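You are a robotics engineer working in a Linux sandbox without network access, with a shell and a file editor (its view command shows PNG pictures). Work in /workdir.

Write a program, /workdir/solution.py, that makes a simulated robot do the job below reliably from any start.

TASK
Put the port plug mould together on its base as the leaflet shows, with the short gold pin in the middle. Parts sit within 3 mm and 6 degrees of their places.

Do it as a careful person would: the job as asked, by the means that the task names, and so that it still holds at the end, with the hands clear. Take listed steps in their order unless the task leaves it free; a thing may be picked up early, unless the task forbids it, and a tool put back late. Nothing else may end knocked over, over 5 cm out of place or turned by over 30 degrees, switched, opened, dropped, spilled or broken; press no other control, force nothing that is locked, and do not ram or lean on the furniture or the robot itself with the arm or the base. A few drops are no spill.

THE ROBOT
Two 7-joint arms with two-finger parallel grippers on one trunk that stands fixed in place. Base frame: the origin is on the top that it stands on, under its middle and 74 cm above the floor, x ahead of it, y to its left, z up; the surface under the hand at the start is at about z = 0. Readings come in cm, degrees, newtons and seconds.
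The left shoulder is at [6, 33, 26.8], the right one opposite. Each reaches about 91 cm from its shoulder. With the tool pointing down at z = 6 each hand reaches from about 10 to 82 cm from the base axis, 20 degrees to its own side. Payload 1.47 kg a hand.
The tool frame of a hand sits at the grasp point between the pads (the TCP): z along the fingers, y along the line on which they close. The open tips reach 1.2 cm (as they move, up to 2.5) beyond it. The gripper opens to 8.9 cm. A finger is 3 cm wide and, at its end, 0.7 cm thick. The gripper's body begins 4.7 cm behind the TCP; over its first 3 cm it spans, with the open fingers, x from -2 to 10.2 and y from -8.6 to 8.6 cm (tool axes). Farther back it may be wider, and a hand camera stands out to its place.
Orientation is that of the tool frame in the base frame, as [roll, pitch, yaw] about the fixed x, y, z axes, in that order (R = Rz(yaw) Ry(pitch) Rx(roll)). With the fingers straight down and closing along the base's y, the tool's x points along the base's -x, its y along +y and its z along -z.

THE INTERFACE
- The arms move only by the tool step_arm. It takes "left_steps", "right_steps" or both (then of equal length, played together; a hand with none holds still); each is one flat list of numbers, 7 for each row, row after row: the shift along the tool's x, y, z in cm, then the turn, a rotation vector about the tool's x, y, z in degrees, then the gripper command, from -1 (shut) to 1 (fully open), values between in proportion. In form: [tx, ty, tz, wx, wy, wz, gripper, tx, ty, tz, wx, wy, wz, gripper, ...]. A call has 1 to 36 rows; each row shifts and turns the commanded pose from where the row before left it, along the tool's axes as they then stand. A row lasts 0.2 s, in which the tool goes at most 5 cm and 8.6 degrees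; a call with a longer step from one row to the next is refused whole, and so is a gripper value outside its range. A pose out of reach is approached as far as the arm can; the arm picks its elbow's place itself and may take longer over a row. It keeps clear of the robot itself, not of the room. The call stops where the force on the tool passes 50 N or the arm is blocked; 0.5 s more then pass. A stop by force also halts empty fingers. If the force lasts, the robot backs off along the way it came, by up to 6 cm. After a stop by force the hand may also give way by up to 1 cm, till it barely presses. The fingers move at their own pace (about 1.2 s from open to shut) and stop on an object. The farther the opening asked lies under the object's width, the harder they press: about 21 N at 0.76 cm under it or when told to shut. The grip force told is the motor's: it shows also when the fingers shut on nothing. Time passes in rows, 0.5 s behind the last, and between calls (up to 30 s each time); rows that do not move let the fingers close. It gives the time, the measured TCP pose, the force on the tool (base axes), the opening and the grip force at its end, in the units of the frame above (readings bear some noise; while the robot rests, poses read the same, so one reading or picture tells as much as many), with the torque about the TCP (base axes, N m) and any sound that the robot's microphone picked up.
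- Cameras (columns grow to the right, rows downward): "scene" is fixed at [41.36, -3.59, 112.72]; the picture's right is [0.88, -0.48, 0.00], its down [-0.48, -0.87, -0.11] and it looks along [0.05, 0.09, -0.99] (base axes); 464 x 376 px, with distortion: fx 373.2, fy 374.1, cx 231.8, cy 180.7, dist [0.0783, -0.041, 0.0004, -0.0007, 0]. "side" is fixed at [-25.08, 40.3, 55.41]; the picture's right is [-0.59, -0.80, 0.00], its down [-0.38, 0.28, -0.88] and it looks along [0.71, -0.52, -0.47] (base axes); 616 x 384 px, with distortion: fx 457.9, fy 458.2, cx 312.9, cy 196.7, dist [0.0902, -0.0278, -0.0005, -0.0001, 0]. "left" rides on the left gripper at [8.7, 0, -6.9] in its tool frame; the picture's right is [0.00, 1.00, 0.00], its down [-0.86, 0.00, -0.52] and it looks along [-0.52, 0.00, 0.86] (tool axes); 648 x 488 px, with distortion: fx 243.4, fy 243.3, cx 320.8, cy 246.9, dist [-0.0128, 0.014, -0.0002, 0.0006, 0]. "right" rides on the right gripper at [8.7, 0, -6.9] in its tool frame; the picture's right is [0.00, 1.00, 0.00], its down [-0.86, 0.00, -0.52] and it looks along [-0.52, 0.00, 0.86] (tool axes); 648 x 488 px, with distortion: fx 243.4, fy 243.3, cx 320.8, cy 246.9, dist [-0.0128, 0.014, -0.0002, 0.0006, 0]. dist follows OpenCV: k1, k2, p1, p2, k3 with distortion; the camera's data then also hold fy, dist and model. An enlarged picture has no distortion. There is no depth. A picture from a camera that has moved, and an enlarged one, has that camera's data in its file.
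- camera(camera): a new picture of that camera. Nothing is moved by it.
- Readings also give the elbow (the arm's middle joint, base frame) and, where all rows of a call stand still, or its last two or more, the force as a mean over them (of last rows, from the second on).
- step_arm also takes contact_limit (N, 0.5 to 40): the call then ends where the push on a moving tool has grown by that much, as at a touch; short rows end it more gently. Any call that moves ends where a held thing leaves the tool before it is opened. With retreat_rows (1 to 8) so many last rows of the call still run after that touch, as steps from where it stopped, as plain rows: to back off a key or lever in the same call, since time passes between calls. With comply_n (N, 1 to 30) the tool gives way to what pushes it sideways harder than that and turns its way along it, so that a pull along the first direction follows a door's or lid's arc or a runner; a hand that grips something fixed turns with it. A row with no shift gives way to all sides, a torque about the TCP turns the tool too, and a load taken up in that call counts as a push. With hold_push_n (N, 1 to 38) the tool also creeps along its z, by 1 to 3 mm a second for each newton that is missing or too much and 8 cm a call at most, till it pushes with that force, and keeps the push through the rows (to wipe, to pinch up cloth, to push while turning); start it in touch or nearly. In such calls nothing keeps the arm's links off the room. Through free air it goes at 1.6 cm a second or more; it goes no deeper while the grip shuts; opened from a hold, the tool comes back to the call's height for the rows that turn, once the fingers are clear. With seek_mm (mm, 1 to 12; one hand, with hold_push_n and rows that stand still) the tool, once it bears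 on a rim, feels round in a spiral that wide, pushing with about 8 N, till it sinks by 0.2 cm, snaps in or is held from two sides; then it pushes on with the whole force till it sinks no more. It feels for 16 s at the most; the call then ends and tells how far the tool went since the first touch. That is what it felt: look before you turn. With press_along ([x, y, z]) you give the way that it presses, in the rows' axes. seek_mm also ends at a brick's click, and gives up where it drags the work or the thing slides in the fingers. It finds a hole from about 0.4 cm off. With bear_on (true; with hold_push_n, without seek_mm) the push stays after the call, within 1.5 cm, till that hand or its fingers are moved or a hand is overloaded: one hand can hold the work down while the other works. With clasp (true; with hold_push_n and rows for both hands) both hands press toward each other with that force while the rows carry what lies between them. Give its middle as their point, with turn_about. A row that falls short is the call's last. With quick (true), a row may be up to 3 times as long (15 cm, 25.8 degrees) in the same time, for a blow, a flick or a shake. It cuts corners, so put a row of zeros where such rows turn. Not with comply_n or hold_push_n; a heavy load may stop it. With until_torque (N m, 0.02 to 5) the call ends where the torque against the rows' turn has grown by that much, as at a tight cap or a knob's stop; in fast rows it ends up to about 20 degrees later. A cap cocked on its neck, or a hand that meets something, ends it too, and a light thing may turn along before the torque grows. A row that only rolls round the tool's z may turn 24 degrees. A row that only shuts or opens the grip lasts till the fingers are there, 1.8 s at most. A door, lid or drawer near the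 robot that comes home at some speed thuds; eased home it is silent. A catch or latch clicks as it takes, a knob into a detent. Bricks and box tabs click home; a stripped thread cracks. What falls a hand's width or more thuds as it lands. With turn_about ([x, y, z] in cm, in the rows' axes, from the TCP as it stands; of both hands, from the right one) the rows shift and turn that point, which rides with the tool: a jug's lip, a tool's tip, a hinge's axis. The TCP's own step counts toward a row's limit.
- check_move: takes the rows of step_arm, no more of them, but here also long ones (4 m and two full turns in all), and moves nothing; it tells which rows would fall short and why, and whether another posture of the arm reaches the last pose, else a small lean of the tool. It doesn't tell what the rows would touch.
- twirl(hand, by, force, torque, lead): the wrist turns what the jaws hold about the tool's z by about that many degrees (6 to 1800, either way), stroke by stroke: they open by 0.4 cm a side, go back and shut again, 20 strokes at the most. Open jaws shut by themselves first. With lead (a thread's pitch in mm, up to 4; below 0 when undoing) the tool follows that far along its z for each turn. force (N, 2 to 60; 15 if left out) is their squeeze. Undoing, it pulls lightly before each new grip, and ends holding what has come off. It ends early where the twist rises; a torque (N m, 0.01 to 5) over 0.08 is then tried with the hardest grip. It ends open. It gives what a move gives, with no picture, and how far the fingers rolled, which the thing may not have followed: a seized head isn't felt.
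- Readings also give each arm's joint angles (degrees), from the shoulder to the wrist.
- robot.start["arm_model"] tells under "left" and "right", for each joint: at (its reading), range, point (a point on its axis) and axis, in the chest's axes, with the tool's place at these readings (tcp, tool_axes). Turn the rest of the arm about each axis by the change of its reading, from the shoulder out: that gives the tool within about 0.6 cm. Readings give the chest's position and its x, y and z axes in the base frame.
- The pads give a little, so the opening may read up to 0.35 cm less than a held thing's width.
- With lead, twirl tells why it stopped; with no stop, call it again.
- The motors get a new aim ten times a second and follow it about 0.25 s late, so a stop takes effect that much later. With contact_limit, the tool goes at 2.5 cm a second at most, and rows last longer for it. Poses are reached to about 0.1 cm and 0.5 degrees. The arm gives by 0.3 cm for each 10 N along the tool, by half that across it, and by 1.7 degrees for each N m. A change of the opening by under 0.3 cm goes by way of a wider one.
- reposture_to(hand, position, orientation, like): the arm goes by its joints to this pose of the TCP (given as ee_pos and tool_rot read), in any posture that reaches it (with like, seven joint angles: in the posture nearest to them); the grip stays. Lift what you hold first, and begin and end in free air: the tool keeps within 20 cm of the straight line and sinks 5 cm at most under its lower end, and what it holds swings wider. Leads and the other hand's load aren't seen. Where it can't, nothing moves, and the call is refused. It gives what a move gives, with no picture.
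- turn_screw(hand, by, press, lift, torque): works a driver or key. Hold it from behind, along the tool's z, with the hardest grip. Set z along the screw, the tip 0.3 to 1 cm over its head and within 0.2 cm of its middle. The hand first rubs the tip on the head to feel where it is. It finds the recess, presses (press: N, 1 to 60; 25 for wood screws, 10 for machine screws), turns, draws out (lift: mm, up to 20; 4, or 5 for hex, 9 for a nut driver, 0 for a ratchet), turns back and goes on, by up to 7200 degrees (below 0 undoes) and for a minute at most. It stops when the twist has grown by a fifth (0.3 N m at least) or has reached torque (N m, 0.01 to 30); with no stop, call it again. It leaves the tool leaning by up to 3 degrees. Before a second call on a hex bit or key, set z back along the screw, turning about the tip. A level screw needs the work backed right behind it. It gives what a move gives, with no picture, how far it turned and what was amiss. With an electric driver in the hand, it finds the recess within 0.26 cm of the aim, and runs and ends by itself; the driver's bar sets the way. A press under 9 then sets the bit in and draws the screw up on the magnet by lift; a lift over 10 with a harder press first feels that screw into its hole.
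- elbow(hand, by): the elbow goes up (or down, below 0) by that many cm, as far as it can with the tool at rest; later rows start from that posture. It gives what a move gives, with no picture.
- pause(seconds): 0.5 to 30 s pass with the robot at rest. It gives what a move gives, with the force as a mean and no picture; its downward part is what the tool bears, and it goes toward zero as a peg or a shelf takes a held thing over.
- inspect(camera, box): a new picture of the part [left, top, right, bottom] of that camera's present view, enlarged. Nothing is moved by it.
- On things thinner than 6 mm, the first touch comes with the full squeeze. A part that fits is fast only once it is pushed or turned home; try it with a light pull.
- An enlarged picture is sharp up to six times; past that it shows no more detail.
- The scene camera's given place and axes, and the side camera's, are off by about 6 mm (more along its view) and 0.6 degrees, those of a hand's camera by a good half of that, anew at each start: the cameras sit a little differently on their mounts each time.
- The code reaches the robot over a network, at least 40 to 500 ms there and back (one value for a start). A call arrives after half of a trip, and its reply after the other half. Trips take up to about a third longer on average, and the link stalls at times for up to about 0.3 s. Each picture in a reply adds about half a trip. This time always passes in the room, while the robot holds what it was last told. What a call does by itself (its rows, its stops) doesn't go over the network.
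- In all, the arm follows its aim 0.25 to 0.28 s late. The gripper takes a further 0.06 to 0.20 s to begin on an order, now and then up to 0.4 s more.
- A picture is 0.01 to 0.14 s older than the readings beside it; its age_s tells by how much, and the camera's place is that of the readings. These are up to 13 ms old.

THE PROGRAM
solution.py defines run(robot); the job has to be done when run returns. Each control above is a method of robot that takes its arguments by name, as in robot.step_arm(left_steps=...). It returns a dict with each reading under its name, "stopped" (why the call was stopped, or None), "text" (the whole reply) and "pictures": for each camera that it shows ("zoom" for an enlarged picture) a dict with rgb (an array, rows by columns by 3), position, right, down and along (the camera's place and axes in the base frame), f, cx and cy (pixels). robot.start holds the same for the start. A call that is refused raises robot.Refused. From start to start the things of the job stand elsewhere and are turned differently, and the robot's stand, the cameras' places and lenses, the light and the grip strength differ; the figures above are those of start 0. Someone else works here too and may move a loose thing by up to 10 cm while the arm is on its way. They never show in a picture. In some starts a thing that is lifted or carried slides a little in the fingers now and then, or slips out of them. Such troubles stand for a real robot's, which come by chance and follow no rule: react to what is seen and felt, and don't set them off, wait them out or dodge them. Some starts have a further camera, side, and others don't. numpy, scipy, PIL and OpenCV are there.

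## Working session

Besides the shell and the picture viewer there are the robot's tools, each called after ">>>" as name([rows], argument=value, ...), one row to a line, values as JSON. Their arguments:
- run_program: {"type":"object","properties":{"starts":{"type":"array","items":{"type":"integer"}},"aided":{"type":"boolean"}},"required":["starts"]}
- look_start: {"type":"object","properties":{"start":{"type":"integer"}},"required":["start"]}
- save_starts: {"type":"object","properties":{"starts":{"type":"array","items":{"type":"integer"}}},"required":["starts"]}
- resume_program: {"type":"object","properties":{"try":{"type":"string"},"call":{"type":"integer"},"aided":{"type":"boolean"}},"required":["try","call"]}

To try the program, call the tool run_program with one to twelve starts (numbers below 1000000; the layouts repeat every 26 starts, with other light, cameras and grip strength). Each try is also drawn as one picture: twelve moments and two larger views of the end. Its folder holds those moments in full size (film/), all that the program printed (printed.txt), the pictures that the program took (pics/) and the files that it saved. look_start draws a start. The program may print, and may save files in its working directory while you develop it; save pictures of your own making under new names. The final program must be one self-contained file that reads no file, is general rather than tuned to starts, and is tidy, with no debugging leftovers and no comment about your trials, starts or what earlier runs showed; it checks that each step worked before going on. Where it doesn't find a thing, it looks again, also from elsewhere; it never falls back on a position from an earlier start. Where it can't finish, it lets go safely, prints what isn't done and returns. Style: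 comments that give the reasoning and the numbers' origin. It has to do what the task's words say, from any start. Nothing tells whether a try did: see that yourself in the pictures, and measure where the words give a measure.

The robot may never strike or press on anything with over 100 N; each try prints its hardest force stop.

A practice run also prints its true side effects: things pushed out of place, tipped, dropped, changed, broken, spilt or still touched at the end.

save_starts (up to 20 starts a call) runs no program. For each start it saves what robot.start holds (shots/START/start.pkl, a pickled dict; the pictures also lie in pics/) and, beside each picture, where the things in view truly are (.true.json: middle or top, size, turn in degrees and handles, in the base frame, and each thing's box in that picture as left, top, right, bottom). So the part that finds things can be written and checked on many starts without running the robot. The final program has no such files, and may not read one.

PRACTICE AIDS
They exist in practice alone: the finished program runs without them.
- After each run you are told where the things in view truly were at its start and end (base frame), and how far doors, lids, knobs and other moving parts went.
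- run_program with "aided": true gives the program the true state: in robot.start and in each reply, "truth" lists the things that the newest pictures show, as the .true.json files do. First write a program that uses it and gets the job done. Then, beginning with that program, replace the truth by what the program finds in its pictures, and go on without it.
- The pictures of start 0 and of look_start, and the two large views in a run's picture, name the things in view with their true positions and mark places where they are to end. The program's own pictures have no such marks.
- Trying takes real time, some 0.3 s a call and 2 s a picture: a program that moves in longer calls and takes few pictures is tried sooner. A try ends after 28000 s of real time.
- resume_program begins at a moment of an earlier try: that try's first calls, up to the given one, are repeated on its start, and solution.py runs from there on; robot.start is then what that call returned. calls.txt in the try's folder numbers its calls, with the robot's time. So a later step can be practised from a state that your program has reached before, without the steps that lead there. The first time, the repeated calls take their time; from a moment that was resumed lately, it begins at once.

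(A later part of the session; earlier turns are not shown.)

View /workdir/tmp/scene0.png

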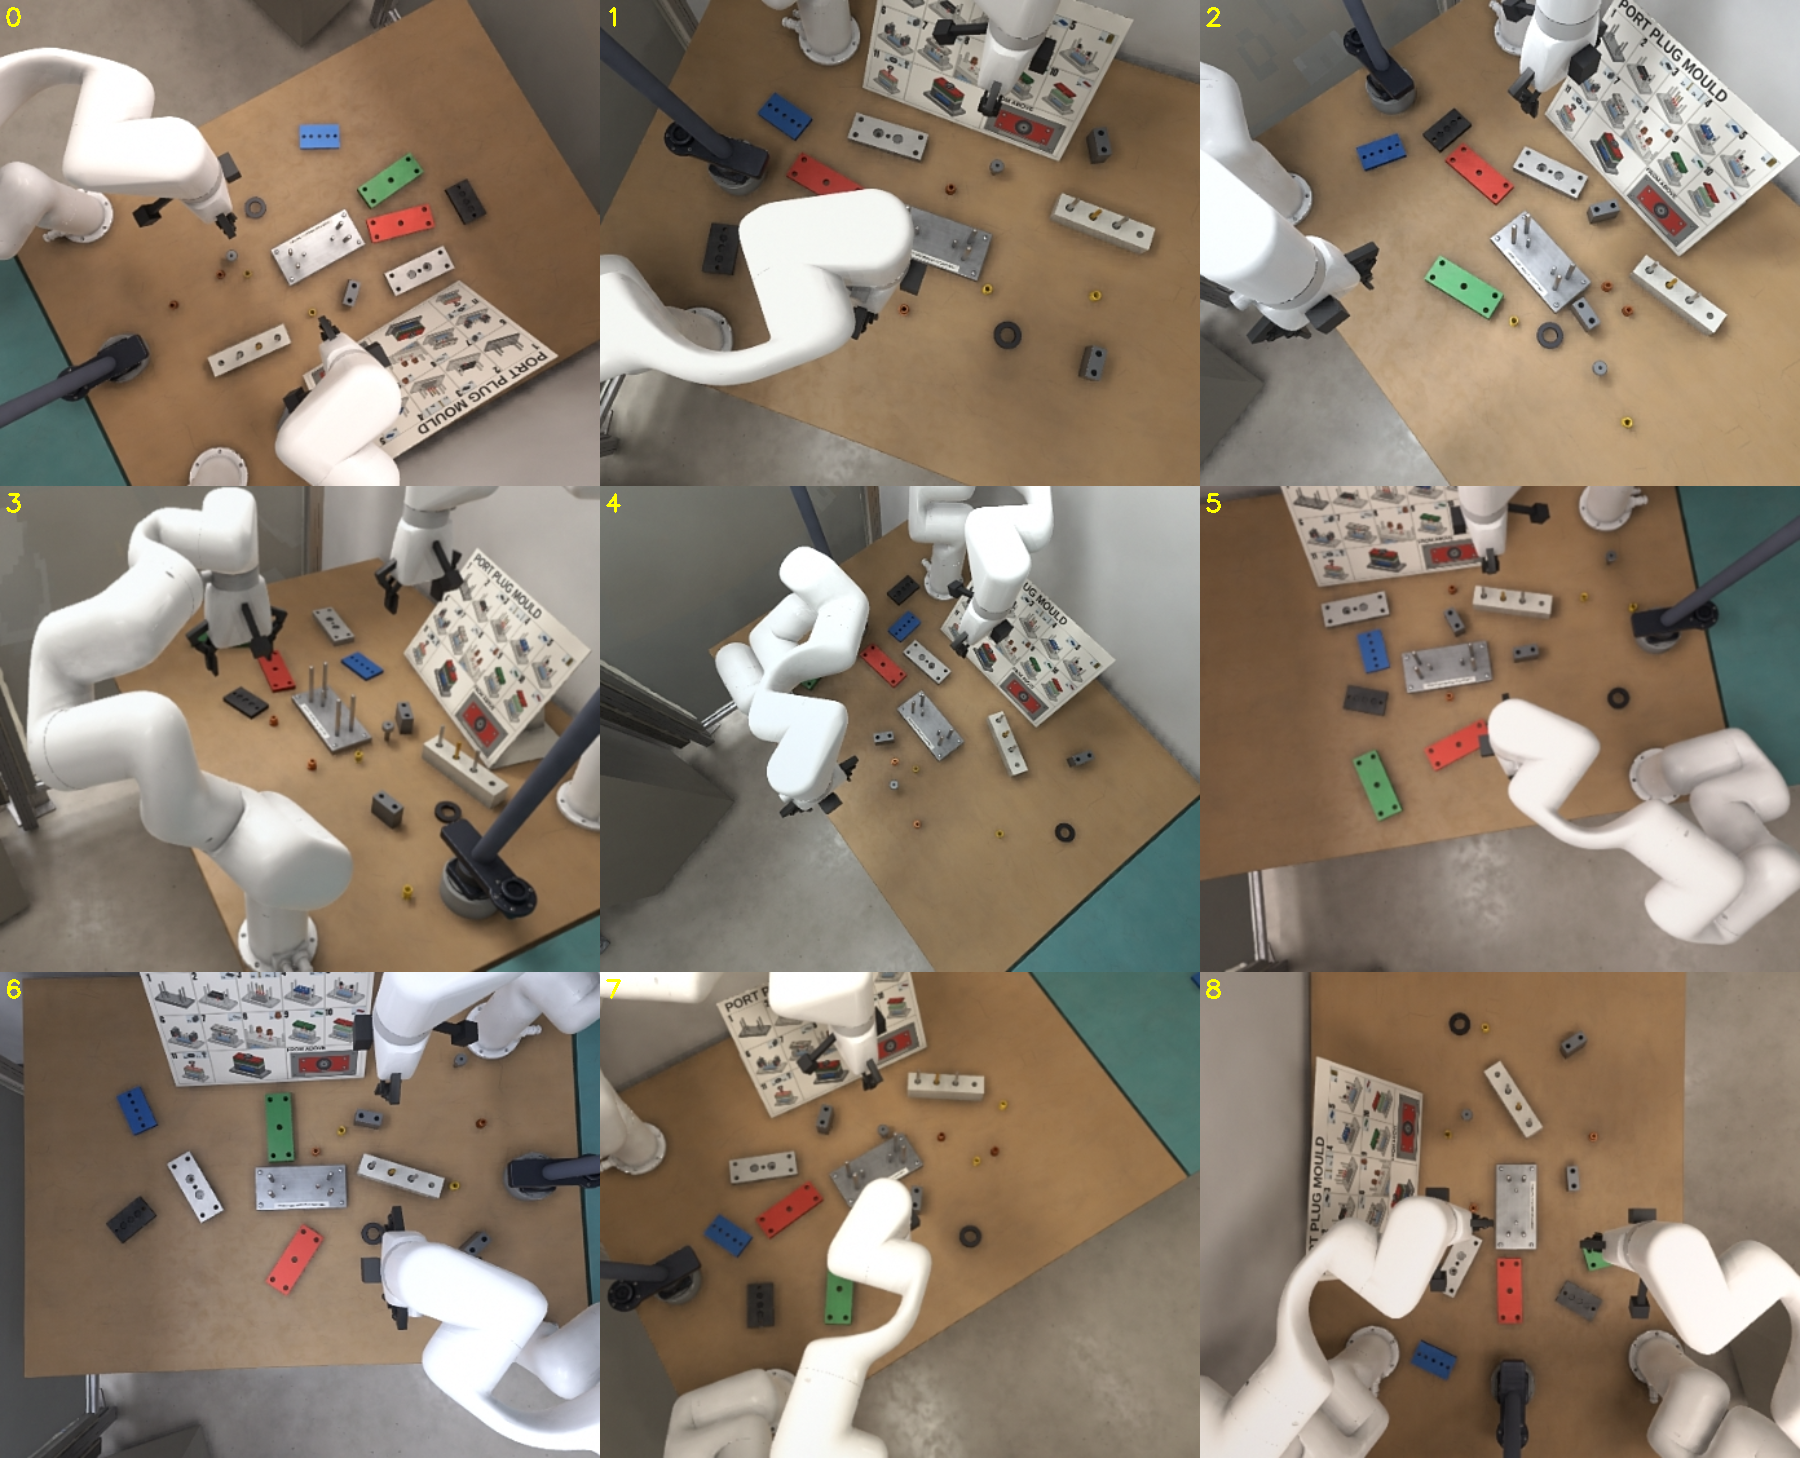

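View /workdir/tmp/scene1.png

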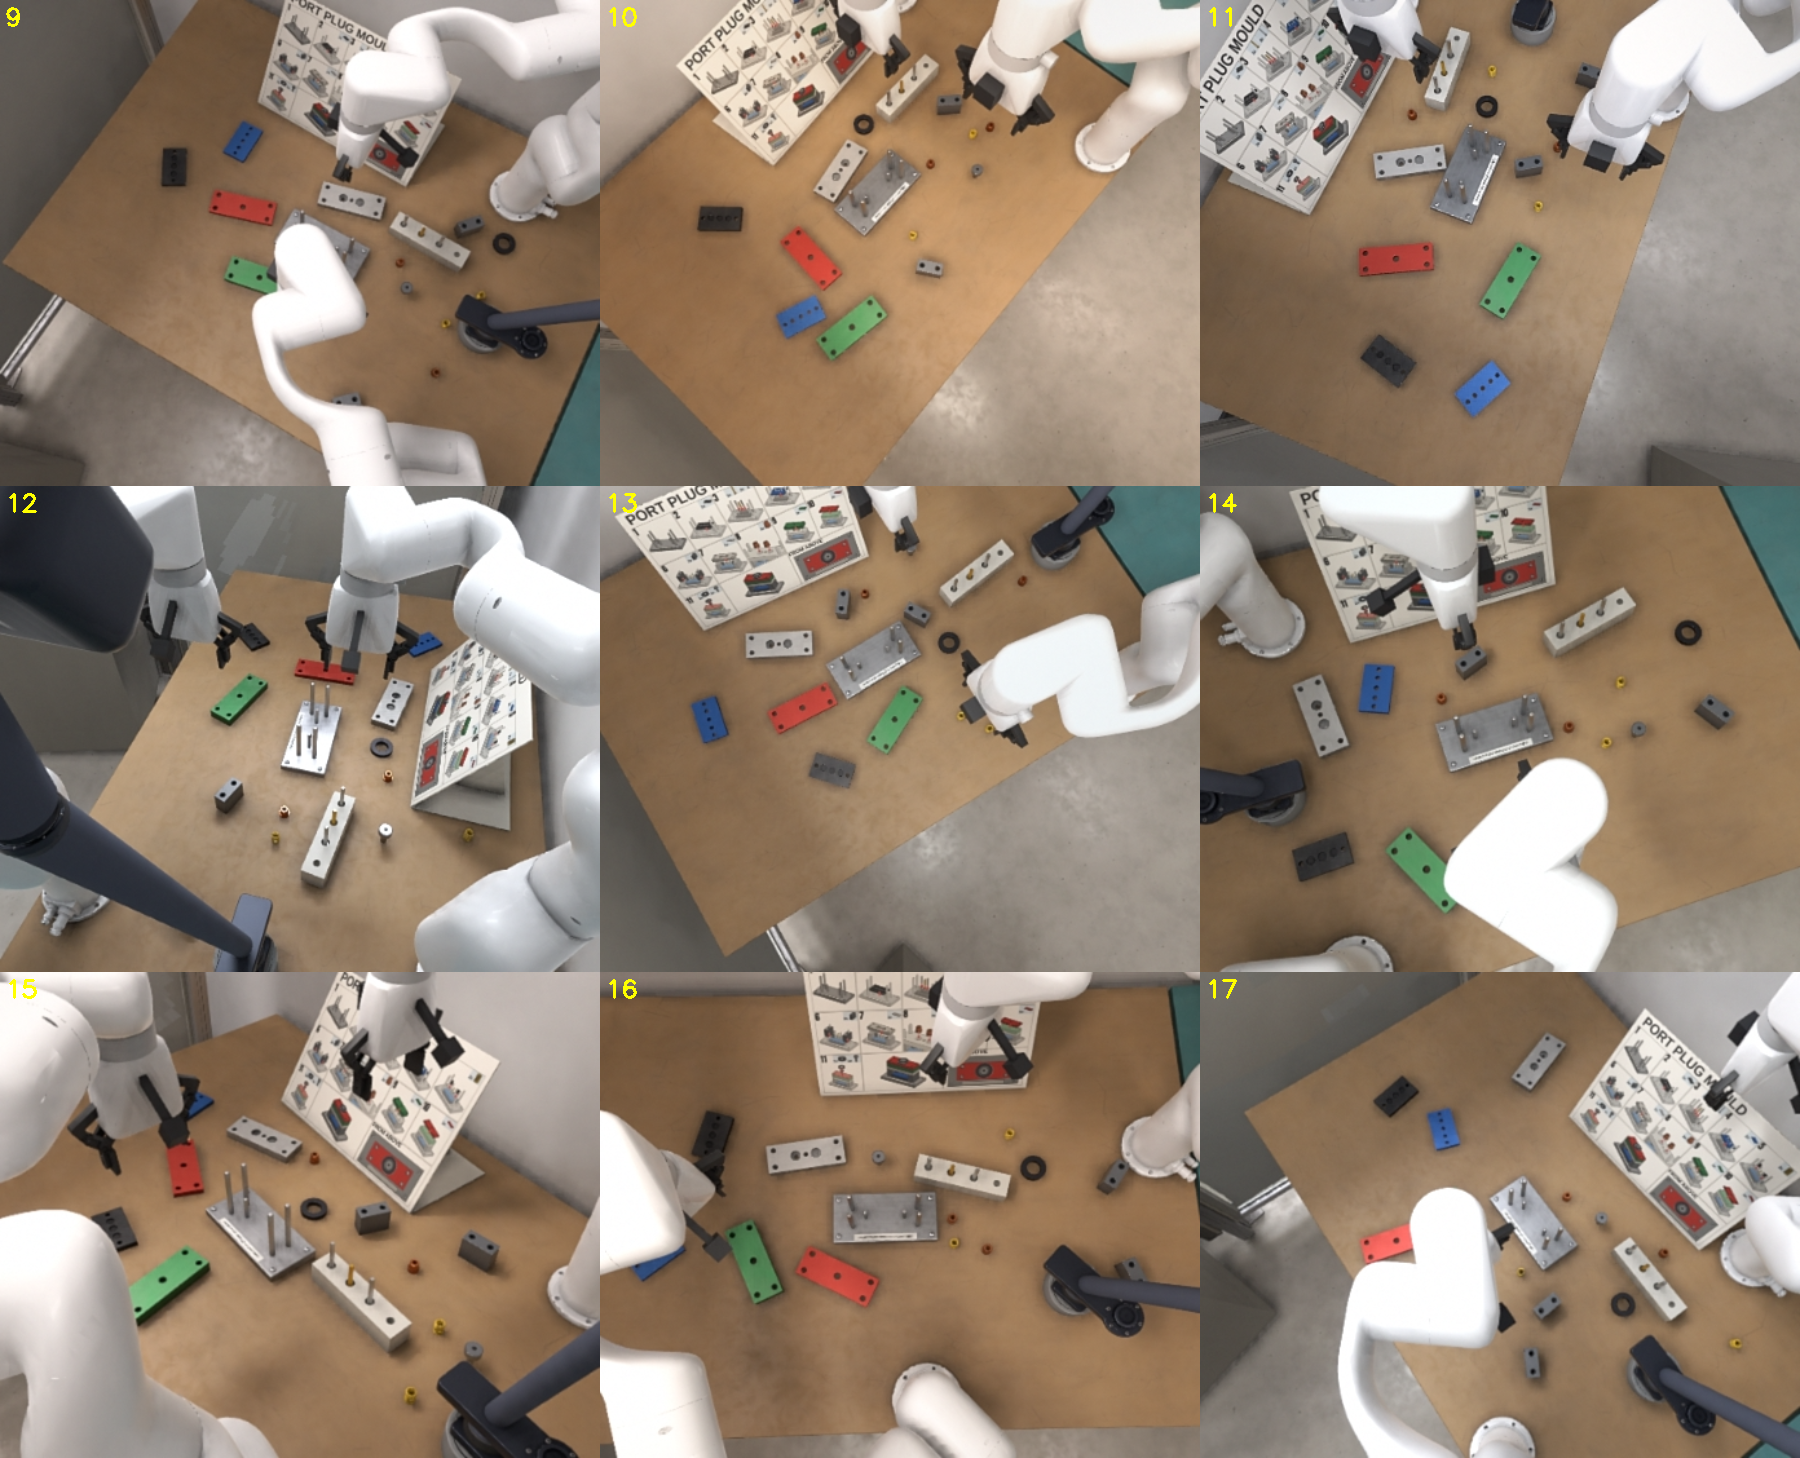

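View /workdir/tmp/scene2.png

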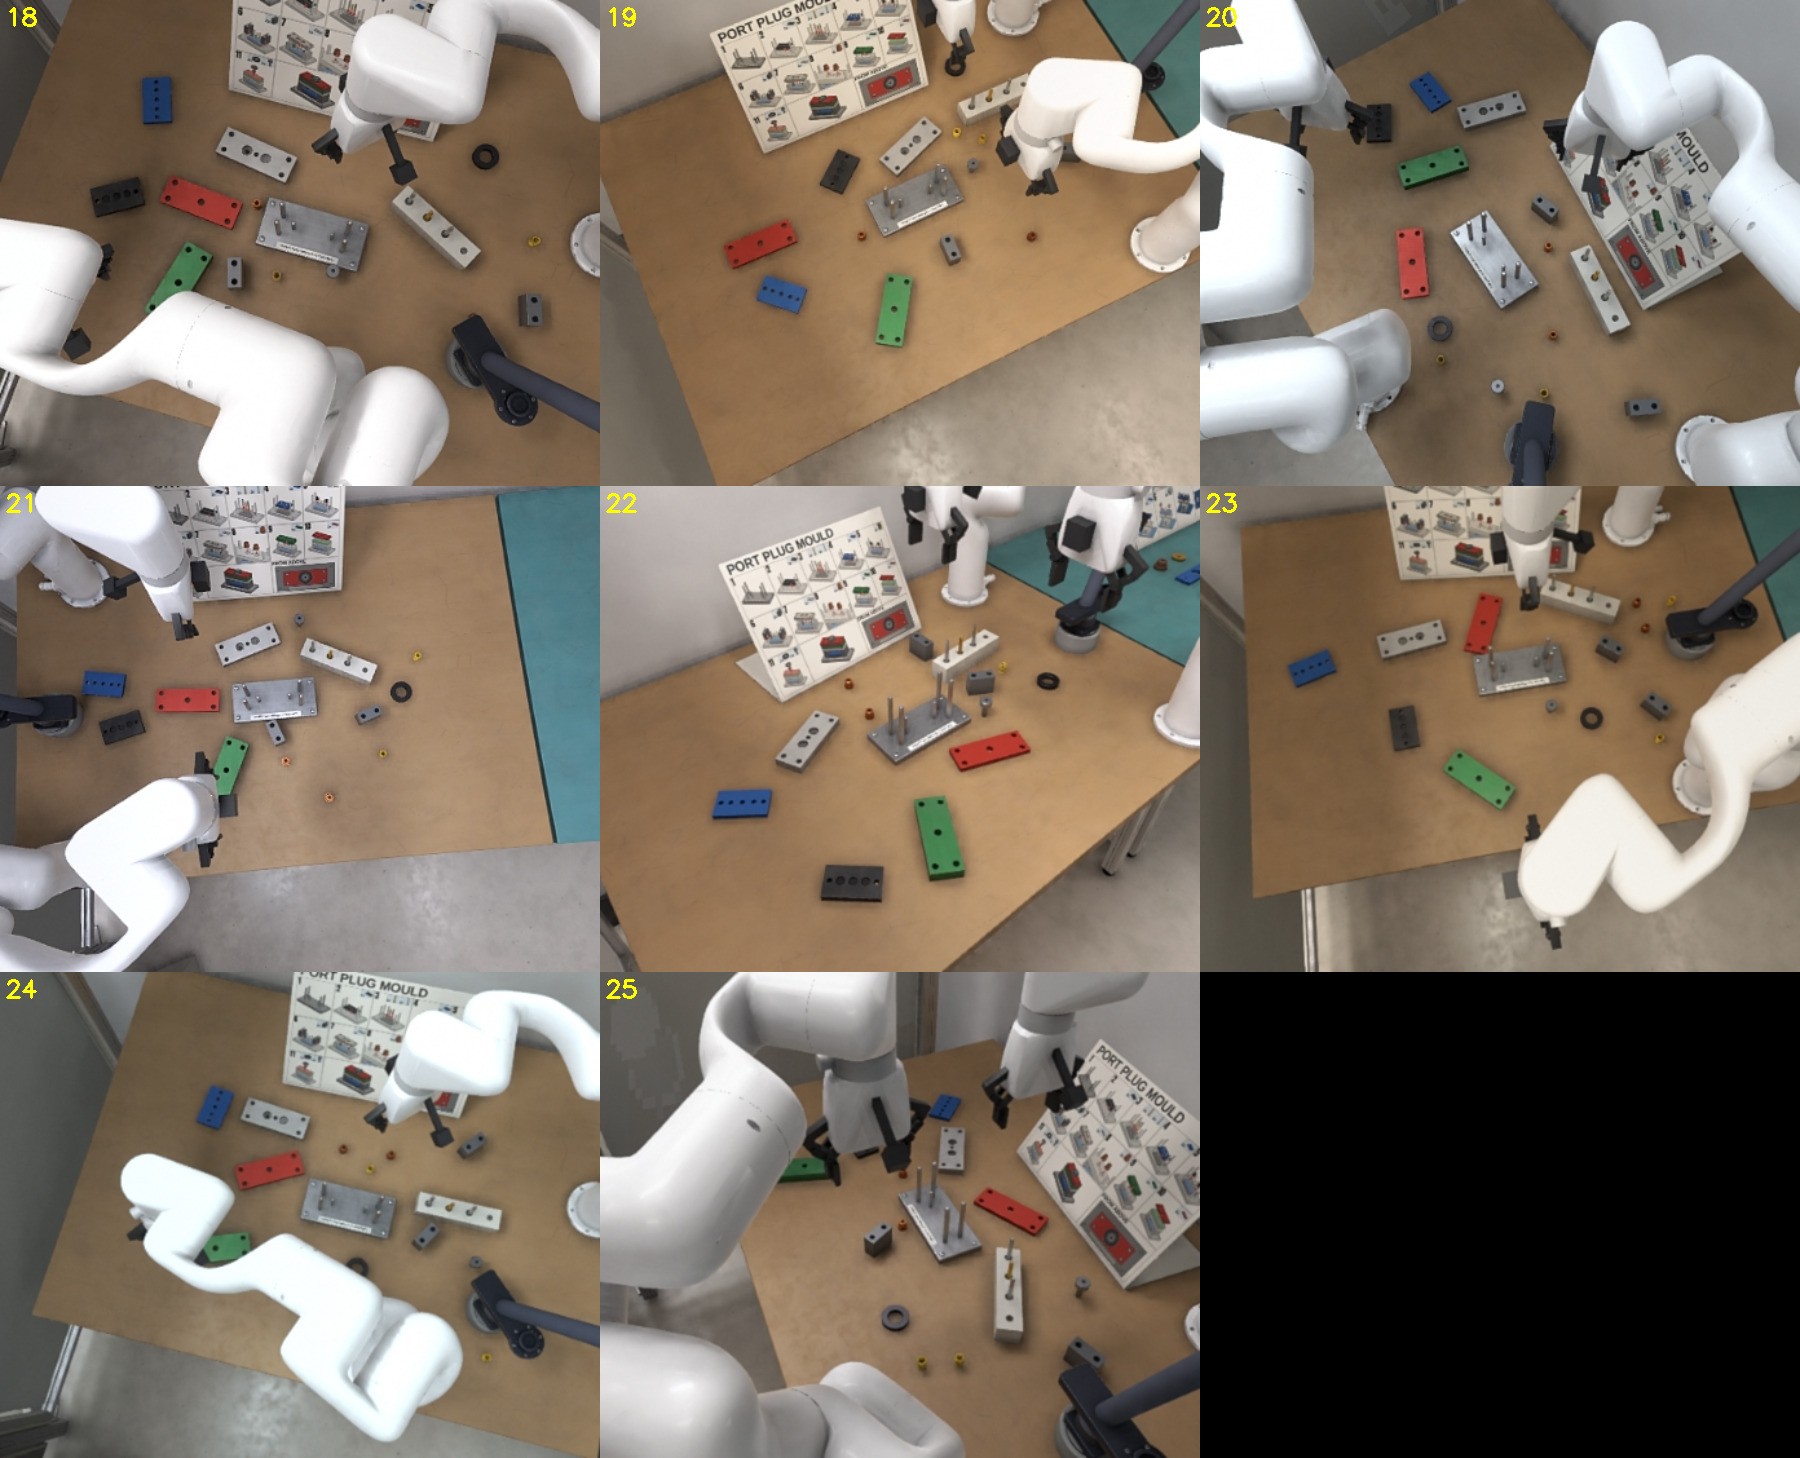

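```bash
cd /workdir; cat > tmp/truth.py <<'EOF'
import json,glob
def truth(s,root='/workdir/shots'):
    out={}
    for f in glob.glob(f'{root}/{s}/pics/*.true.json'):
        for t in json.load(open(f))['things']:
            out[(t['name'],tuple(t['centre']))]=t
    return sorted(out.values(),key=lambda t:t['name'])
if __name__=='__main__':
    for s in range(26):
        T=truth(s)
        print(s,len(T),' '.join(f"{''.join(w[:3] for w in t['name'].split())}({t['centre'][0]:.0f},{t['centre'][1]:.0f})"+(f"T{t['tilt']}" if t['tilt'] else '') for t in T))
    sizes=set()
    for s in range(26):
        for t in truth(s): sizes.add((t['name'],tuple(t['size']),tuple(t['foot_top_z']),tuple(t.keys())))
    for x in sorted(sizes): print(x[:3])
EOF
python3 tmp/truth.py
```

```text
0 16 cavpla(72,6) corins(14,5) corins(27,6) corpla(67,-16) covpla(69,-4) ejepin(32,-13) ejepin(23,-12) ejepla(85,-7) locrin(41,16) retpla(63,23) retspr(41,-12) retspr(32,3) spablo(25,-29) spablo(51,-12) sprbus(31,8) sprpul(27,-12)
1 16 cavpla(18,-12) corins(40,10) corins(39,-15) corpla(25,16) covpla(17,3) ejepin(62,13) ejepin(71,13) ejepla(3,-16) locrin(59,-13) retpla(4,14) retspr(72,-0) retspr(53,-6) spablo(64,28) spablo(74,-13) sprbus(47,16) sprpul(67,13)
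2 16 cavpla(45,-16) corins(69,6) corins(63,6) corpla(38,14) covpla(28,2) ejepin(66,14) ejepin(75,15) ejepla(15,4) locrin(63,-9) retpla(10,-10) retspr(83,-9) retspr(56,-12) spablo(51,16) spablo(64,-1) sprbus(73,-6) sprpul(70,14)
3 16 cavpla(89,11) corins(38,11) corins(54,12) corpla(82,-17) covpla(71,4) ejepin(29,-14) ejepin(21,-16) ejepla(63,15) locrin(16,-7) retpla(64,-16) retspr(36,1) retspr(4,10) spablo(41,-13) spablo(20,4) sprbus(39,-8) sprpul(25,-15)
4 16 cavpla(5,-16) corins(43,-15) corins(60,-21) corpla(24,11) covpla(17,0) ejepin(52,15) ejepin(60,12) ejepla(0,21) locrin(86,10) retpla(10,13) retspr(48,-12) retspr(76,-5) spablo(36,-14) spablo(74,26) sprbus(48,-20) sprpul(56,14)
5 16 cavpla(69,25) corins(50,8) corins(46,-18) corpla(69,-16) covpla(50,19) ejepin(39,-14) ejepin(30,-12) ejepla(69,5) locrin(11,14) retpla(66,-6) retspr(15,-11) retspr(4,-7) spablo(31,0) spablo(46,-10) sprbus(8,-19) sprpul(34,-13)
6 16 cavpla(54,-13) corins(9,-12) corins(46,-7) corpla(73,-0) covpla(51,16) ejepin(34,-3) ejepin(26,-0) ejepla(87,6) locrin(34,11) retpla(86,-18) retspr(40,-12) retspr(16,1) spablo(34,-14) spablo(12,14) sprbus(14,-26) sprpul(30,-2)
7 16 cavpla(29,-20) corins(68,-1) corins(77,-11) corpla(28,13) covpla(29,2) ejepin(70,12) ejepin(77,7) ejepla(13,-14) locrin(60,-25) retpla(14,4) retspr(71,-11) retspr(85,-2) spablo(54,-12) spablo(46,16) sprbus(56,6) sprpul(74,10)
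8 16 cavpla(30,-24) corins(40,10) corins(57,-18) corpla(27,13) covpla(21,1) ejepin(59,-3) ejepin(67,2) ejepla(19,-15) locrin(83,13) retpla(4,18) retspr(82,7) retspr(57,16) spablo(78,-13) spablo(47,-14) sprbus(61,11) sprpul(63,-1)
9 16 cavpla(48,14) corins(5,13) corins(22,-5) corpla(39,-12) covpla(60,1) ejepin(26,-12) ejepin(17,-12) ejepla(80,1) locrin(4,-21) retpla(69,-13) retspr(7,3) retspr(3,-7) spablo(18,28) spablo(12,-20) sprbus(18,1) sprpul(21,-12)
10 16 cavpla(76,17) corins(19,10) corins(36,5) corpla(51,-10) covpla(71,-0) ejepin(32,-12) ejepin(23,-12) ejepla(78,-22) locrin(39,-14) retpla(82,7) retspr(52,14) retspr(24,8) spablo(56,21) spablo(22,-1) sprbus(31,15) sprpul(28,-12)
11 16 cavpla(58,17) corins(31,-16) corins(26,16) corpla(42,-12) covpla(62,-6) ejepin(25,-13) ejepin(16,-13) ejepla(81,1) locrin(23,-2) retpla(79,20) retspr(15,-4) retspr(41,17) spablo(9,17) spablo(34,12) sprbus(16,-19) sprpul(21,-13)
12 16 cavpla(56,20) corins(29,2) corins(43,-17) corpla(64,-16) covpla(71,2) ejepin(32,-9) ejepin(23,-8) ejepla(80,24) locrin(50,-15) retpla(88,-20) retspr(33,-34) retspr(23,2) spablo(29,13) spablo(5,13) sprbus(28,-18) sprpul(27,-9)
13 16 cavpla(53,15) corins(10,3) corins(43,-14) corpla(66,-14) covpla(69,2) ejepin(26,-3) ejepin(17,-4) ejepla(71,17) locrin(32,6) retpla(88,-7) retspr(39,22) retspr(35,28) spablo(49,-14) spablo(36,-3) sprbus(29,-17) sprpul(21,-4)
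14 16 cavpla(22,-20) corins(54,-4) corins(33,9) corpla(11,12) covpla(48,-16) ejepin(58,13) ejepin(67,15) ejepla(5,-13) locrin(82,7) retpla(22,15) retspr(59,-9) retspr(66,1) spablo(80,-10) spablo(40,13) sprbus(65,-9) sprpul(62,14)
15 16 cavpla(49,20) corins(59,-19) corins(27,-15) corpla(70,-15) covpla(72,2) ejepin(34,-3) ejepin(25,-3) ejepla(66,20) locrin(48,-11) retpla(89,-9) retspr(11,2) retspr(16,-10) spablo(39,-16) spablo(22,-25) sprbus(10,-9) sprpul(29,-3)
16 16 cavpla(47,37) corins(25,5) corins(16,5) corpla(55,16) covpla(33,28) ejepin(35,2) ejepin(27,-3) ejepla(71,26) locrin(20,-13) retpla(61,49) retspr(28,-15) retspr(22,9) spablo(8,-22) spablo(-6,-9) sprbus(43,7) sprpul(31,-0)
17 16 cavpla(48,13) corins(40,-9) corins(17,-18) corpla(71,-24) covpla(54,27) ejepin(22,-12) ejepin(13,-12) ejepla(83,8) locrin(14,-4) retpla(70,4) retspr(-5,-18) retspr(32,9) spablo(16,19) spablo(23,9) sprbus(31,-11) sprpul(18,-12)
18 16 cavpla(38,40) corins(45,21) corins(6,-4) corpla(54,16) covpla(51,30) ejepin(31,-4) ejepin(22,-7) ejepla(59,43) locrin(32,-23) retpla(74,28) retspr(13,-22) retspr(31,24) spablo(35,30) spablo(3,-13) sprbus(26,15) sprpul(26,-6)
19 16 cavpla(64,21) corins(64,3) corins(30,19) corpla(44,-12) covpla(84,-5) ejepin(28,-13) ejepin(19,-13) ejepla(62,-13) locrin(26,-26) retpla(84,7) retspr(29,-6) retspr(33,-10) spablo(13,6) spablo(48,15) sprbus(35,-0) sprpul(24,-13)
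20 16 cavpla(53,32) corins(40,3) corins(21,-1) corpla(70,22) covpla(30,31) ejepin(38,-4) ejepin(30,-10) ejepla(62,47) locrin(18,22) retpla(72,37) retspr(10,-1) retspr(12,20) spablo(47,5) spablo(11,-20) sprbus(9,8) sprpul(34,-7)
21 16 cavpla(38,-16) corins(52,-15) corins(61,-25) corpla(45,14) covpla(30,1) ejepin(61,10) ejepin(69,6) ejepla(14,-4) locrin(81,-1) retpla(10,7) retspr(75,-16) retspr(86,7) spablo(50,-9) spablo(72,-6) sprbus(58,18) sprpul(65,8)
22 16 cavpla(64,23) corins(55,-9) corins(53,-20) corpla(69,-10) covpla(43,14) ejepin(33,-10) ejepin(24,-11) ejepla(80,21) locrin(17,6) retpla(87,-4) retspr(22,-3) retspr(18,-17) spablo(33,-19) spablo(31,-1) sprbus(36,6) sprpul(29,-10)
23 16 cavpla(52,24) corins(9,-11) corins(9,-5) corpla(63,-11) covpla(46,-12) ejepin(29,-17) ejepin(21,-12) ejepla(67,10) locrin(26,15) retpla(86,-8) retspr(1,-10) retspr(13,22) spablo(12,15) spablo(18,-0) sprbus(34,11) sprpul(25,-15)
24 16 cavpla(42,44) corins(47,8) corins(40,-1) corpla(61,17) covpla(52,25) ejepin(26,-1) ejepin(20,-7) ejepla(60,48) locrin(22,20) retpla(71,28) retspr(-8,6) retspr(40,5) spablo(32,-17) spablo(20,3) sprbus(10,-2) sprpul(23,-4)
25 16 cavpla(76,21) corins(66,1) corins(51,8) corpla(68,-13) covpla(46,-15) ejepin(33,-6) ejepin(26,-1) ejepla(80,6) locrin(32,18) retpla(85,-19) retspr(19,12) retspr(22,18) spablo(49,14) spablo(11,-7) sprbus(23,-15) sprpul(29,-4)
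('cavity plate', (15.0, 5.6, 2.2), (0.0, 2.2))
('cavity plate', (15.0, 5.6, 2.2), (0.0, 2.2))
('core insert', (2.0, 2.0, 2.0), (0.0, 2.0))
('core insert', (2.0, 2.0, 2.0), (0.0, 2.0))
('core plate', (15.0, 5.6, 1.8), (0.0, 1.8))
('core plate', (15.0, 5.6, 1.8), (0.0, 1.8))
('cover plate', (15.0, 5.6, 1.2), (0.0, 1.2))
('ejector pin', (1.4, 1.4, 6.8), (2.6, 9.4))
('ejector pin', (1.4, 1.4, 6.8), (2.6, 9.4))
('ejector plate', (9.4, 5.6, 1.2), (0.0, 1.2))
('ejector plate', (9.4, 5.6, 1.2), (0.0, 1.2))
('locating ring', (5.0, 5.0, 1.1), (0.0, 1.1))
('locating ring', (5.0, 5.0, 1.1), (0.0, 1.1))
('retainer plate', (9.4, 5.6, 1.0), (0.0, 1.0))
('retainer plate', (9.4, 5.6, 1.0), (0.0, 1.0))
('return spring', (1.6, 1.5, 2.3), (0.0, 2.3))
('return spring', (1.6, 1.5, 2.3), (0.0, 2.3))
('spacer block', (2.6, 5.6, 4.6), (0.0, 4.6))
('spacer block', (2.6, 5.6, 4.6), (0.0, 4.6))
('sprue bush', (2.6, 2.6, 4.6), (0.0, 4.6))
('sprue bush', (2.6, 2.6, 4.6), (0.0, 4.6))
('sprue puller', (1.4, 1.4, 5.6), (2.6, 8.2))
('sprue puller', (1.4, 1.4, 5.6), (2.6, 8.2))
```

```bash
cd /workdir; cat > solution.py <<'EOF'
import numpy as np
def run(robot):
    s=464/600
    def ins(cam,b):
        r=robot.inspect(camera=cam,box=[int(round(v)) for v in b])
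        p=r['pictures']['zoom']
        print(cam,b,p['rgb'].shape,{k:v for k,v in p.items() if k!='rgb'})
        return r
    r=ins('scene',[85,10,255,170])
    print(r['text'])
    for x in (90,145,195):
        for y in (20,65,110):
            ins('scene',[x,y,x+70,y+56])
    ins('scene',[200,130,300,220])
    ins('scene',[240,100,320,170])
EOF
```

```text
(no output)
```

>>> run_program(starts=[22], aided=true)

```text
start 22: the program ran to its end; ended at 7 s after 12 calls; force stops 0; side effects: none; picture: runs/003_start22/film.png
truly, at the start (base frame, cm): ejector plate middle [80.0, 20.9, 0.6], turned -40.0 degrees; retainer plate middle [86.6, -4.2, 0.5], turned 144.0 degrees; core plate middle [69.3, -10.2, 0.9], turned 28.0 degrees; cavity plate middle [64.0, 22.8, 1.1], turned -119.0 degrees; cover plate middle [42.7, 13.7, 0.6], turned 162.0 degrees; sprue puller middle [28.8, -10.4, 5.4], turned -175.0 degrees; spacer block middle [32.8, -19.3, 2.3], turned -177.0 degrees; ejector pin middle [33.2, -10.0, 6.0], turned -175.0 degrees; return spring middle [22.3, -2.8, 1.2], turned -124.0 degrees; core insert middle [55.3, -9.1, 1.0], turned 114.0 degrees; spacer block middle [31.1, -1.1, 2.3], turned -118.0 degrees; ejector pin middle [24.3, -10.8, 6.0], turned -175.0 degrees; return spring middle [17.7, -16.7, 1.2], turned -77.0 degrees; core insert middle [53.1, -20.0, 1.0], turned 7.0 degrees; sprue bush middle [36.1, 5.5, 2.3], turned 161.0 degrees; locating ring middle [17.2, 6.4, 0.6], turned 6.0 degrees
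truly, at the end (base frame, cm): ejector plate middle [80.0, 20.9, 0.6], turned -40.0 degrees; retainer plate middle [86.6, -4.2, 0.5], turned 144.0 degrees; core plate middle [69.3, -10.2, 0.9], turned 28.0 degrees; cavity plate middle [64.0, 22.8, 1.1], turned -119.0 degrees; cover plate middle [42.7, 13.7, 0.6], turned 162.0 degrees; sprue puller middle [28.8, -10.4, 5.4], turned -175.0 degrees; spacer block middle [32.8, -19.3, 2.3], turned -177.0 degrees; ejector pin middle [33.2, -10.0, 6.0], turned -175.0 degrees; return spring middle [22.3, -2.8, 1.2], turned -124.0 degrees; core insert middle [55.3, -9.1, 1.0], turned 114.0 degrees; spacer block middle [31.1, -1.1, 2.3], turned -118.0 degrees; ejector pin middle [24.3, -10.8, 6.0], turned -175.0 degrees; return spring middle [17.7, -16.7, 1.2], turned -77.0 degrees; core insert middle [53.1, -20.0, 1.0], turned 7.0 degrees; sprue bush middle [36.1, 5.5, 2.3], turned 161.0 degrees; locating ring middle [17.2, 6.4, 0.6], turned 6.0 degrees
771.8, 'age_s': 0.02}
scene [90, 110, 160, 166] (380, 464, 3) {'position': array([102.68,  62.07,  80.14]), 'right': array([-0.7856,  0.6187,  0.    ]), 'down': array([ 0.4231,  0.5372, -0.7297]), 'along': array([-0.4514, -0.5732, -0.6838]), 'f': 2847.3, 'cx': 943.4, 'cy': 474.5, 'age_s': 0.034}
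scene [145, 20, 215, 76] (380, 464, 3) {'position': array([102.68,  62.07,  80.14]), 'right': array([-0.7856,  0.6187,  0.    ]), 'down': array([ 0.4231,  0.5372, -0.7297]), 'along': array([-0.4514, -0.5732, -0.6838]), 'f': 2833.9, 'cx': 575.0, 'cy': 1066.6, 'age_s': 0.024}
scene [145, 65, 215, 121] (380, 464, 3) {'position': array([102.68,  62.07,  80.14]), 'right': array([-0.7856,  0.6187,  0.    ]), 'down': array([ 0.4231,  0.5372, -0.7297]), 'along': array([-0.4514, -0.5732, -0.6838]), 'f': 2827.2, 'cx': 575.2, 'cy': 770.0, 'age_s': 0.019}
scene [145, 110, 215, 166] (380, 464, 3) {'position': array([102.68,  62.07,  80.14]), 'right': array([-0.7856,  0.6187,  0.    ]), 'down': array([ 0.4231,  0.5372, -0.7297]), 'along': array([-0.4514, -0.5732, -0.6838]), 'f': 2823.8, 'cx': 575.6, 'cy': 472.9, 'age_s': 0.026}
scene [195, 20, 265, 76] (380, 464, 3) {'position': array([102.68,  62.07,  80.14]), 'right': array([-0.7856,  0.6187,  0.    ]), 'down': array([ 0.4231,  0.5372, -0.7297]), 'along': array([-0.4514, -0.5732, -0.6838]), 'f': 2823.8, 'cx': 243.7, 'cy': 1064.4, 'age_s': 0.044}
scene [195, 65, 265, 121] (380, 464, 3) {'position': array([102.68,  62.07,  80.14]), 'right': array([-0.7856,  0.6187,  0.    ]), 'down': array([ 0.4231,  0.5372, -0.7297]), 'along': array([-0.4514, -0.5732, -0.6838]), 'f': 2817.2, 'cx': 243.7, 'cy': 768.5, 'age_s': 0.028}
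scene [195, 110, 265, 166] (380, 464, 3) {'position': array([102.68,  62.07,  80.14]), 'right': array([-0.7856,  0.6187,  0.    ]), 'down': array([ 0.4231,  0.5372, -0.7297]), 'along': array([-0.4514, -0.5732, -0.6838]), 'f': 2813.9, 'cx': 243.9, 'cy': 472.0, 'age_s': 0.022}
scene [200, 130, 300, 220] (380, 464, 3) {'position': array([102.68,  62.07,  80.14]), 'right': array([-0.7856,  0.6187,  0.    ]), 'down': array([ 0.4231,  0.5372, -0.7297]), 'along': array([-0.4514, -0.5732, -0.6838]), 'f': 1798.1, 'cx': 155.0, 'cy': 214.1, 'age_s': 0.04}
scene [240, 100, 320, 170] (380, 464, 3) {'position': array([102.68,  62.07,  80.14]), 'right': array([-0.7856,  0.6187,  0.    ]), 'down': array([ 0.4231,  0.5372, -0.7297]), 'along': array([-0.4514, -0.5732, -0.6838]), 'f': 2314.0, 'cx': -30.2, 'cy': 438.0, 'age_s': 0.044}
```

```bash
cd /workdir; ls -R runs/003_start22 | head -60; cat runs/003_start22/calls.txt; head -c 1500 runs/003_start22/printed.txt; python3 -c "
from PIL import Image
import numpy as np,glob
f=sorted(glob.glob('runs/003_start22/pics/*zoom*.png'))
print(f)
im=[np.array(Image.open(x).convert('RGB')) for x in f]
g=[im[1+i*3+j] for j in range(3) for i in range(3)]
Image.fromarray(np.vstack([np.hstack(g[i:i+3]) for i in (0,3,6)])).save('tmp/a.png')
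"
```

```text
runs/003_start22:
calls.txt
film
film.png
pics
printed.txt
solution.py

runs/003_start22/film:
00_0s.png
01_0s.png
02_0s.png
03_6s.png
04_6s.png
05_6s.png
06_6s.png
07_6s.png
08_6s.png
09_7s.png
10_7s.png
11_7s.png

runs/003_start22/pics:
000_left.json
000_left.png
000_right.json
000_right.png
000_scene.json
000_scene.png
000_side.json
000_side.png
001_zoom.json
001_zoom.png
002_zoom.json
002_zoom.png
003_zoom.json
003_zoom.png
004_zoom.json
004_zoom.png
005_zoom.json
005_zoom.png
006_zoom.json
006_zoom.png
007_zoom.json
007_zoom.png
008_zoom.json
008_zoom.png
009_zoom.json
009_zoom.png
010_zoom.json
010_zoom.png
012_zoom.json
012_zoom.png
013_zoom.json
013_zoom.png
1 0.2 s inspect
2 0.8 s inspect
3 1.4 s inspect
4 2.0 s inspect
5 2.6 s inspect
6 3.1 s inspect
7 3.6 s inspect
8 4.1 s inspect
9 4.6 s inspect
10 5.2 s inspect
11 5.7 s inspect
12 6.2 s inspect
scene [85, 10, 255, 170] (380, 464, 3) {'position': array([102.68,  62.07,  80.14]), 'right': array([-0.7856,  0.6187,  0.    ]), 'down': array([ 0.4231,  0.5372, -0.7297]), 'along': array([-0.4514, -0.5732, -0.6838]), 'f': 1021.8, 'cx': 379.1, 'cy': 405.7, 'age_s': 0.019}
2.41 times; it has an f, cx and cy of its own
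scene [90, 20, 160, 76] (380, 464, 3) {'position': array([102.68,  62.07,  80.14]), 'right': array([-0.7856,  0.6187,  0.    ]), 'down': array([ 0.4231,  0.5372, -0.7297]), 'along': array([-0.4514, -0.5732, -0.6838]), 'f': 2847.3, 'cx': 939.5, 'cy': 1068.0, 'age_s': 0.02}
scene [90, 65, 160, 121] (380, 464, 3) {'position': array([102.68,  62.07,  80.14]), 'right': array([-0.7856,  0.6187,  0.    ]), 'down': array([ 0.4231,  0.5372, -0.7297]), 'along': array([-0.4514, -0.5732, -0.6838]), 'f': 2843.9, 'cx': 941.1, 'cy': 771.8, 'age_s': 0.02}
scene [90, 110, 160, 166] (380, 464, 3) {'position': array([102.68,  62.07,  80.14]), 'right': array([-0.7856,  0.6187,  0.    ]), 'down': array([ 0.4231,  0.5372, -0.7297]), 'along': array([-0.4514, -0.5732, -0.6838]), 'f': 2847.3, 'cx': 943.4, 'cy': 474.5, 'age_s': 0.034}
scene [145, 20, 215, 76] (380, 464, 3) {'position': array([102.68,  62.07,  80.14]), 'right': array([-0.7856,  0.6187,  0.    ]), 'down': array([ 0.4231,  0.5372, -0.7297]), 'along': array([-0.4514, -0.5732, -0.6838]), 'f': 2833.9, 'cx': 575.0, 'cy': 1066.6, 'age_s': 0.024}
scene [145, 65, 215, 121] (380, 464, 3) {'position': array([102.68,  62.07,  80.14])['runs/003_start22/pics/001_zoom.png', 'runs/003_start22/pics/002_zoom.png', 'runs/003_start22/pics/003_zoom.png', 'runs/003_start22/pics/004_zoom.png', 'runs/003_start22/pics/005_zoom.png', 'runs/003_start22/pics/006_zoom.png', 'runs/003_start22/pics/007_zoom.png', 'runs/003_start22/pics/008_zoom.png', 'runs/003_start22/pics/009_zoom.png', 'runs/003_start22/pics/010_zoom.png', 'runs/003_start22/pics/012_zoom.png', 'runs/003_start22/pics/013_zoom.png']
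```

View /workdir/tmp/a.png

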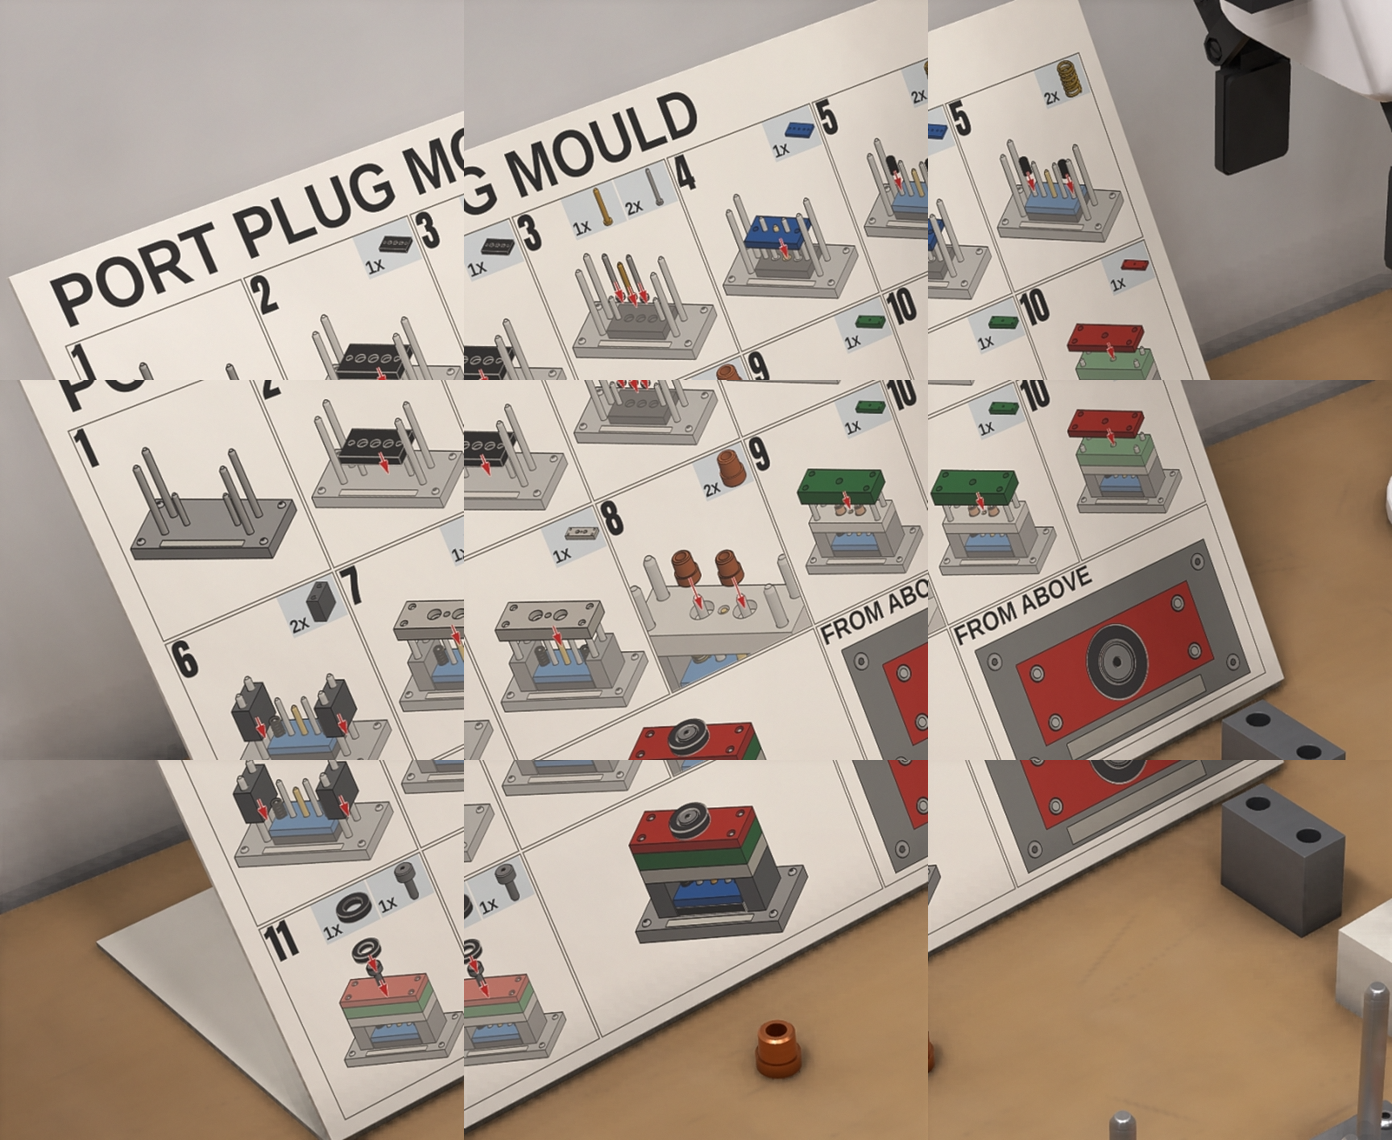

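```bash
cd /workdir; python3 -c "
from PIL import Image
import numpy as np,glob
f=sorted(glob.glob('runs/003_start22/pics/*zoom*.png'))
im=[np.array(Image.open(x).convert('RGB')) for x in f]
Image.fromarray(np.hstack(im[-2:])).resize((1856,760),Image.LANCZOS).save('tmp/a.png')
"
```

```text
(no output)
```

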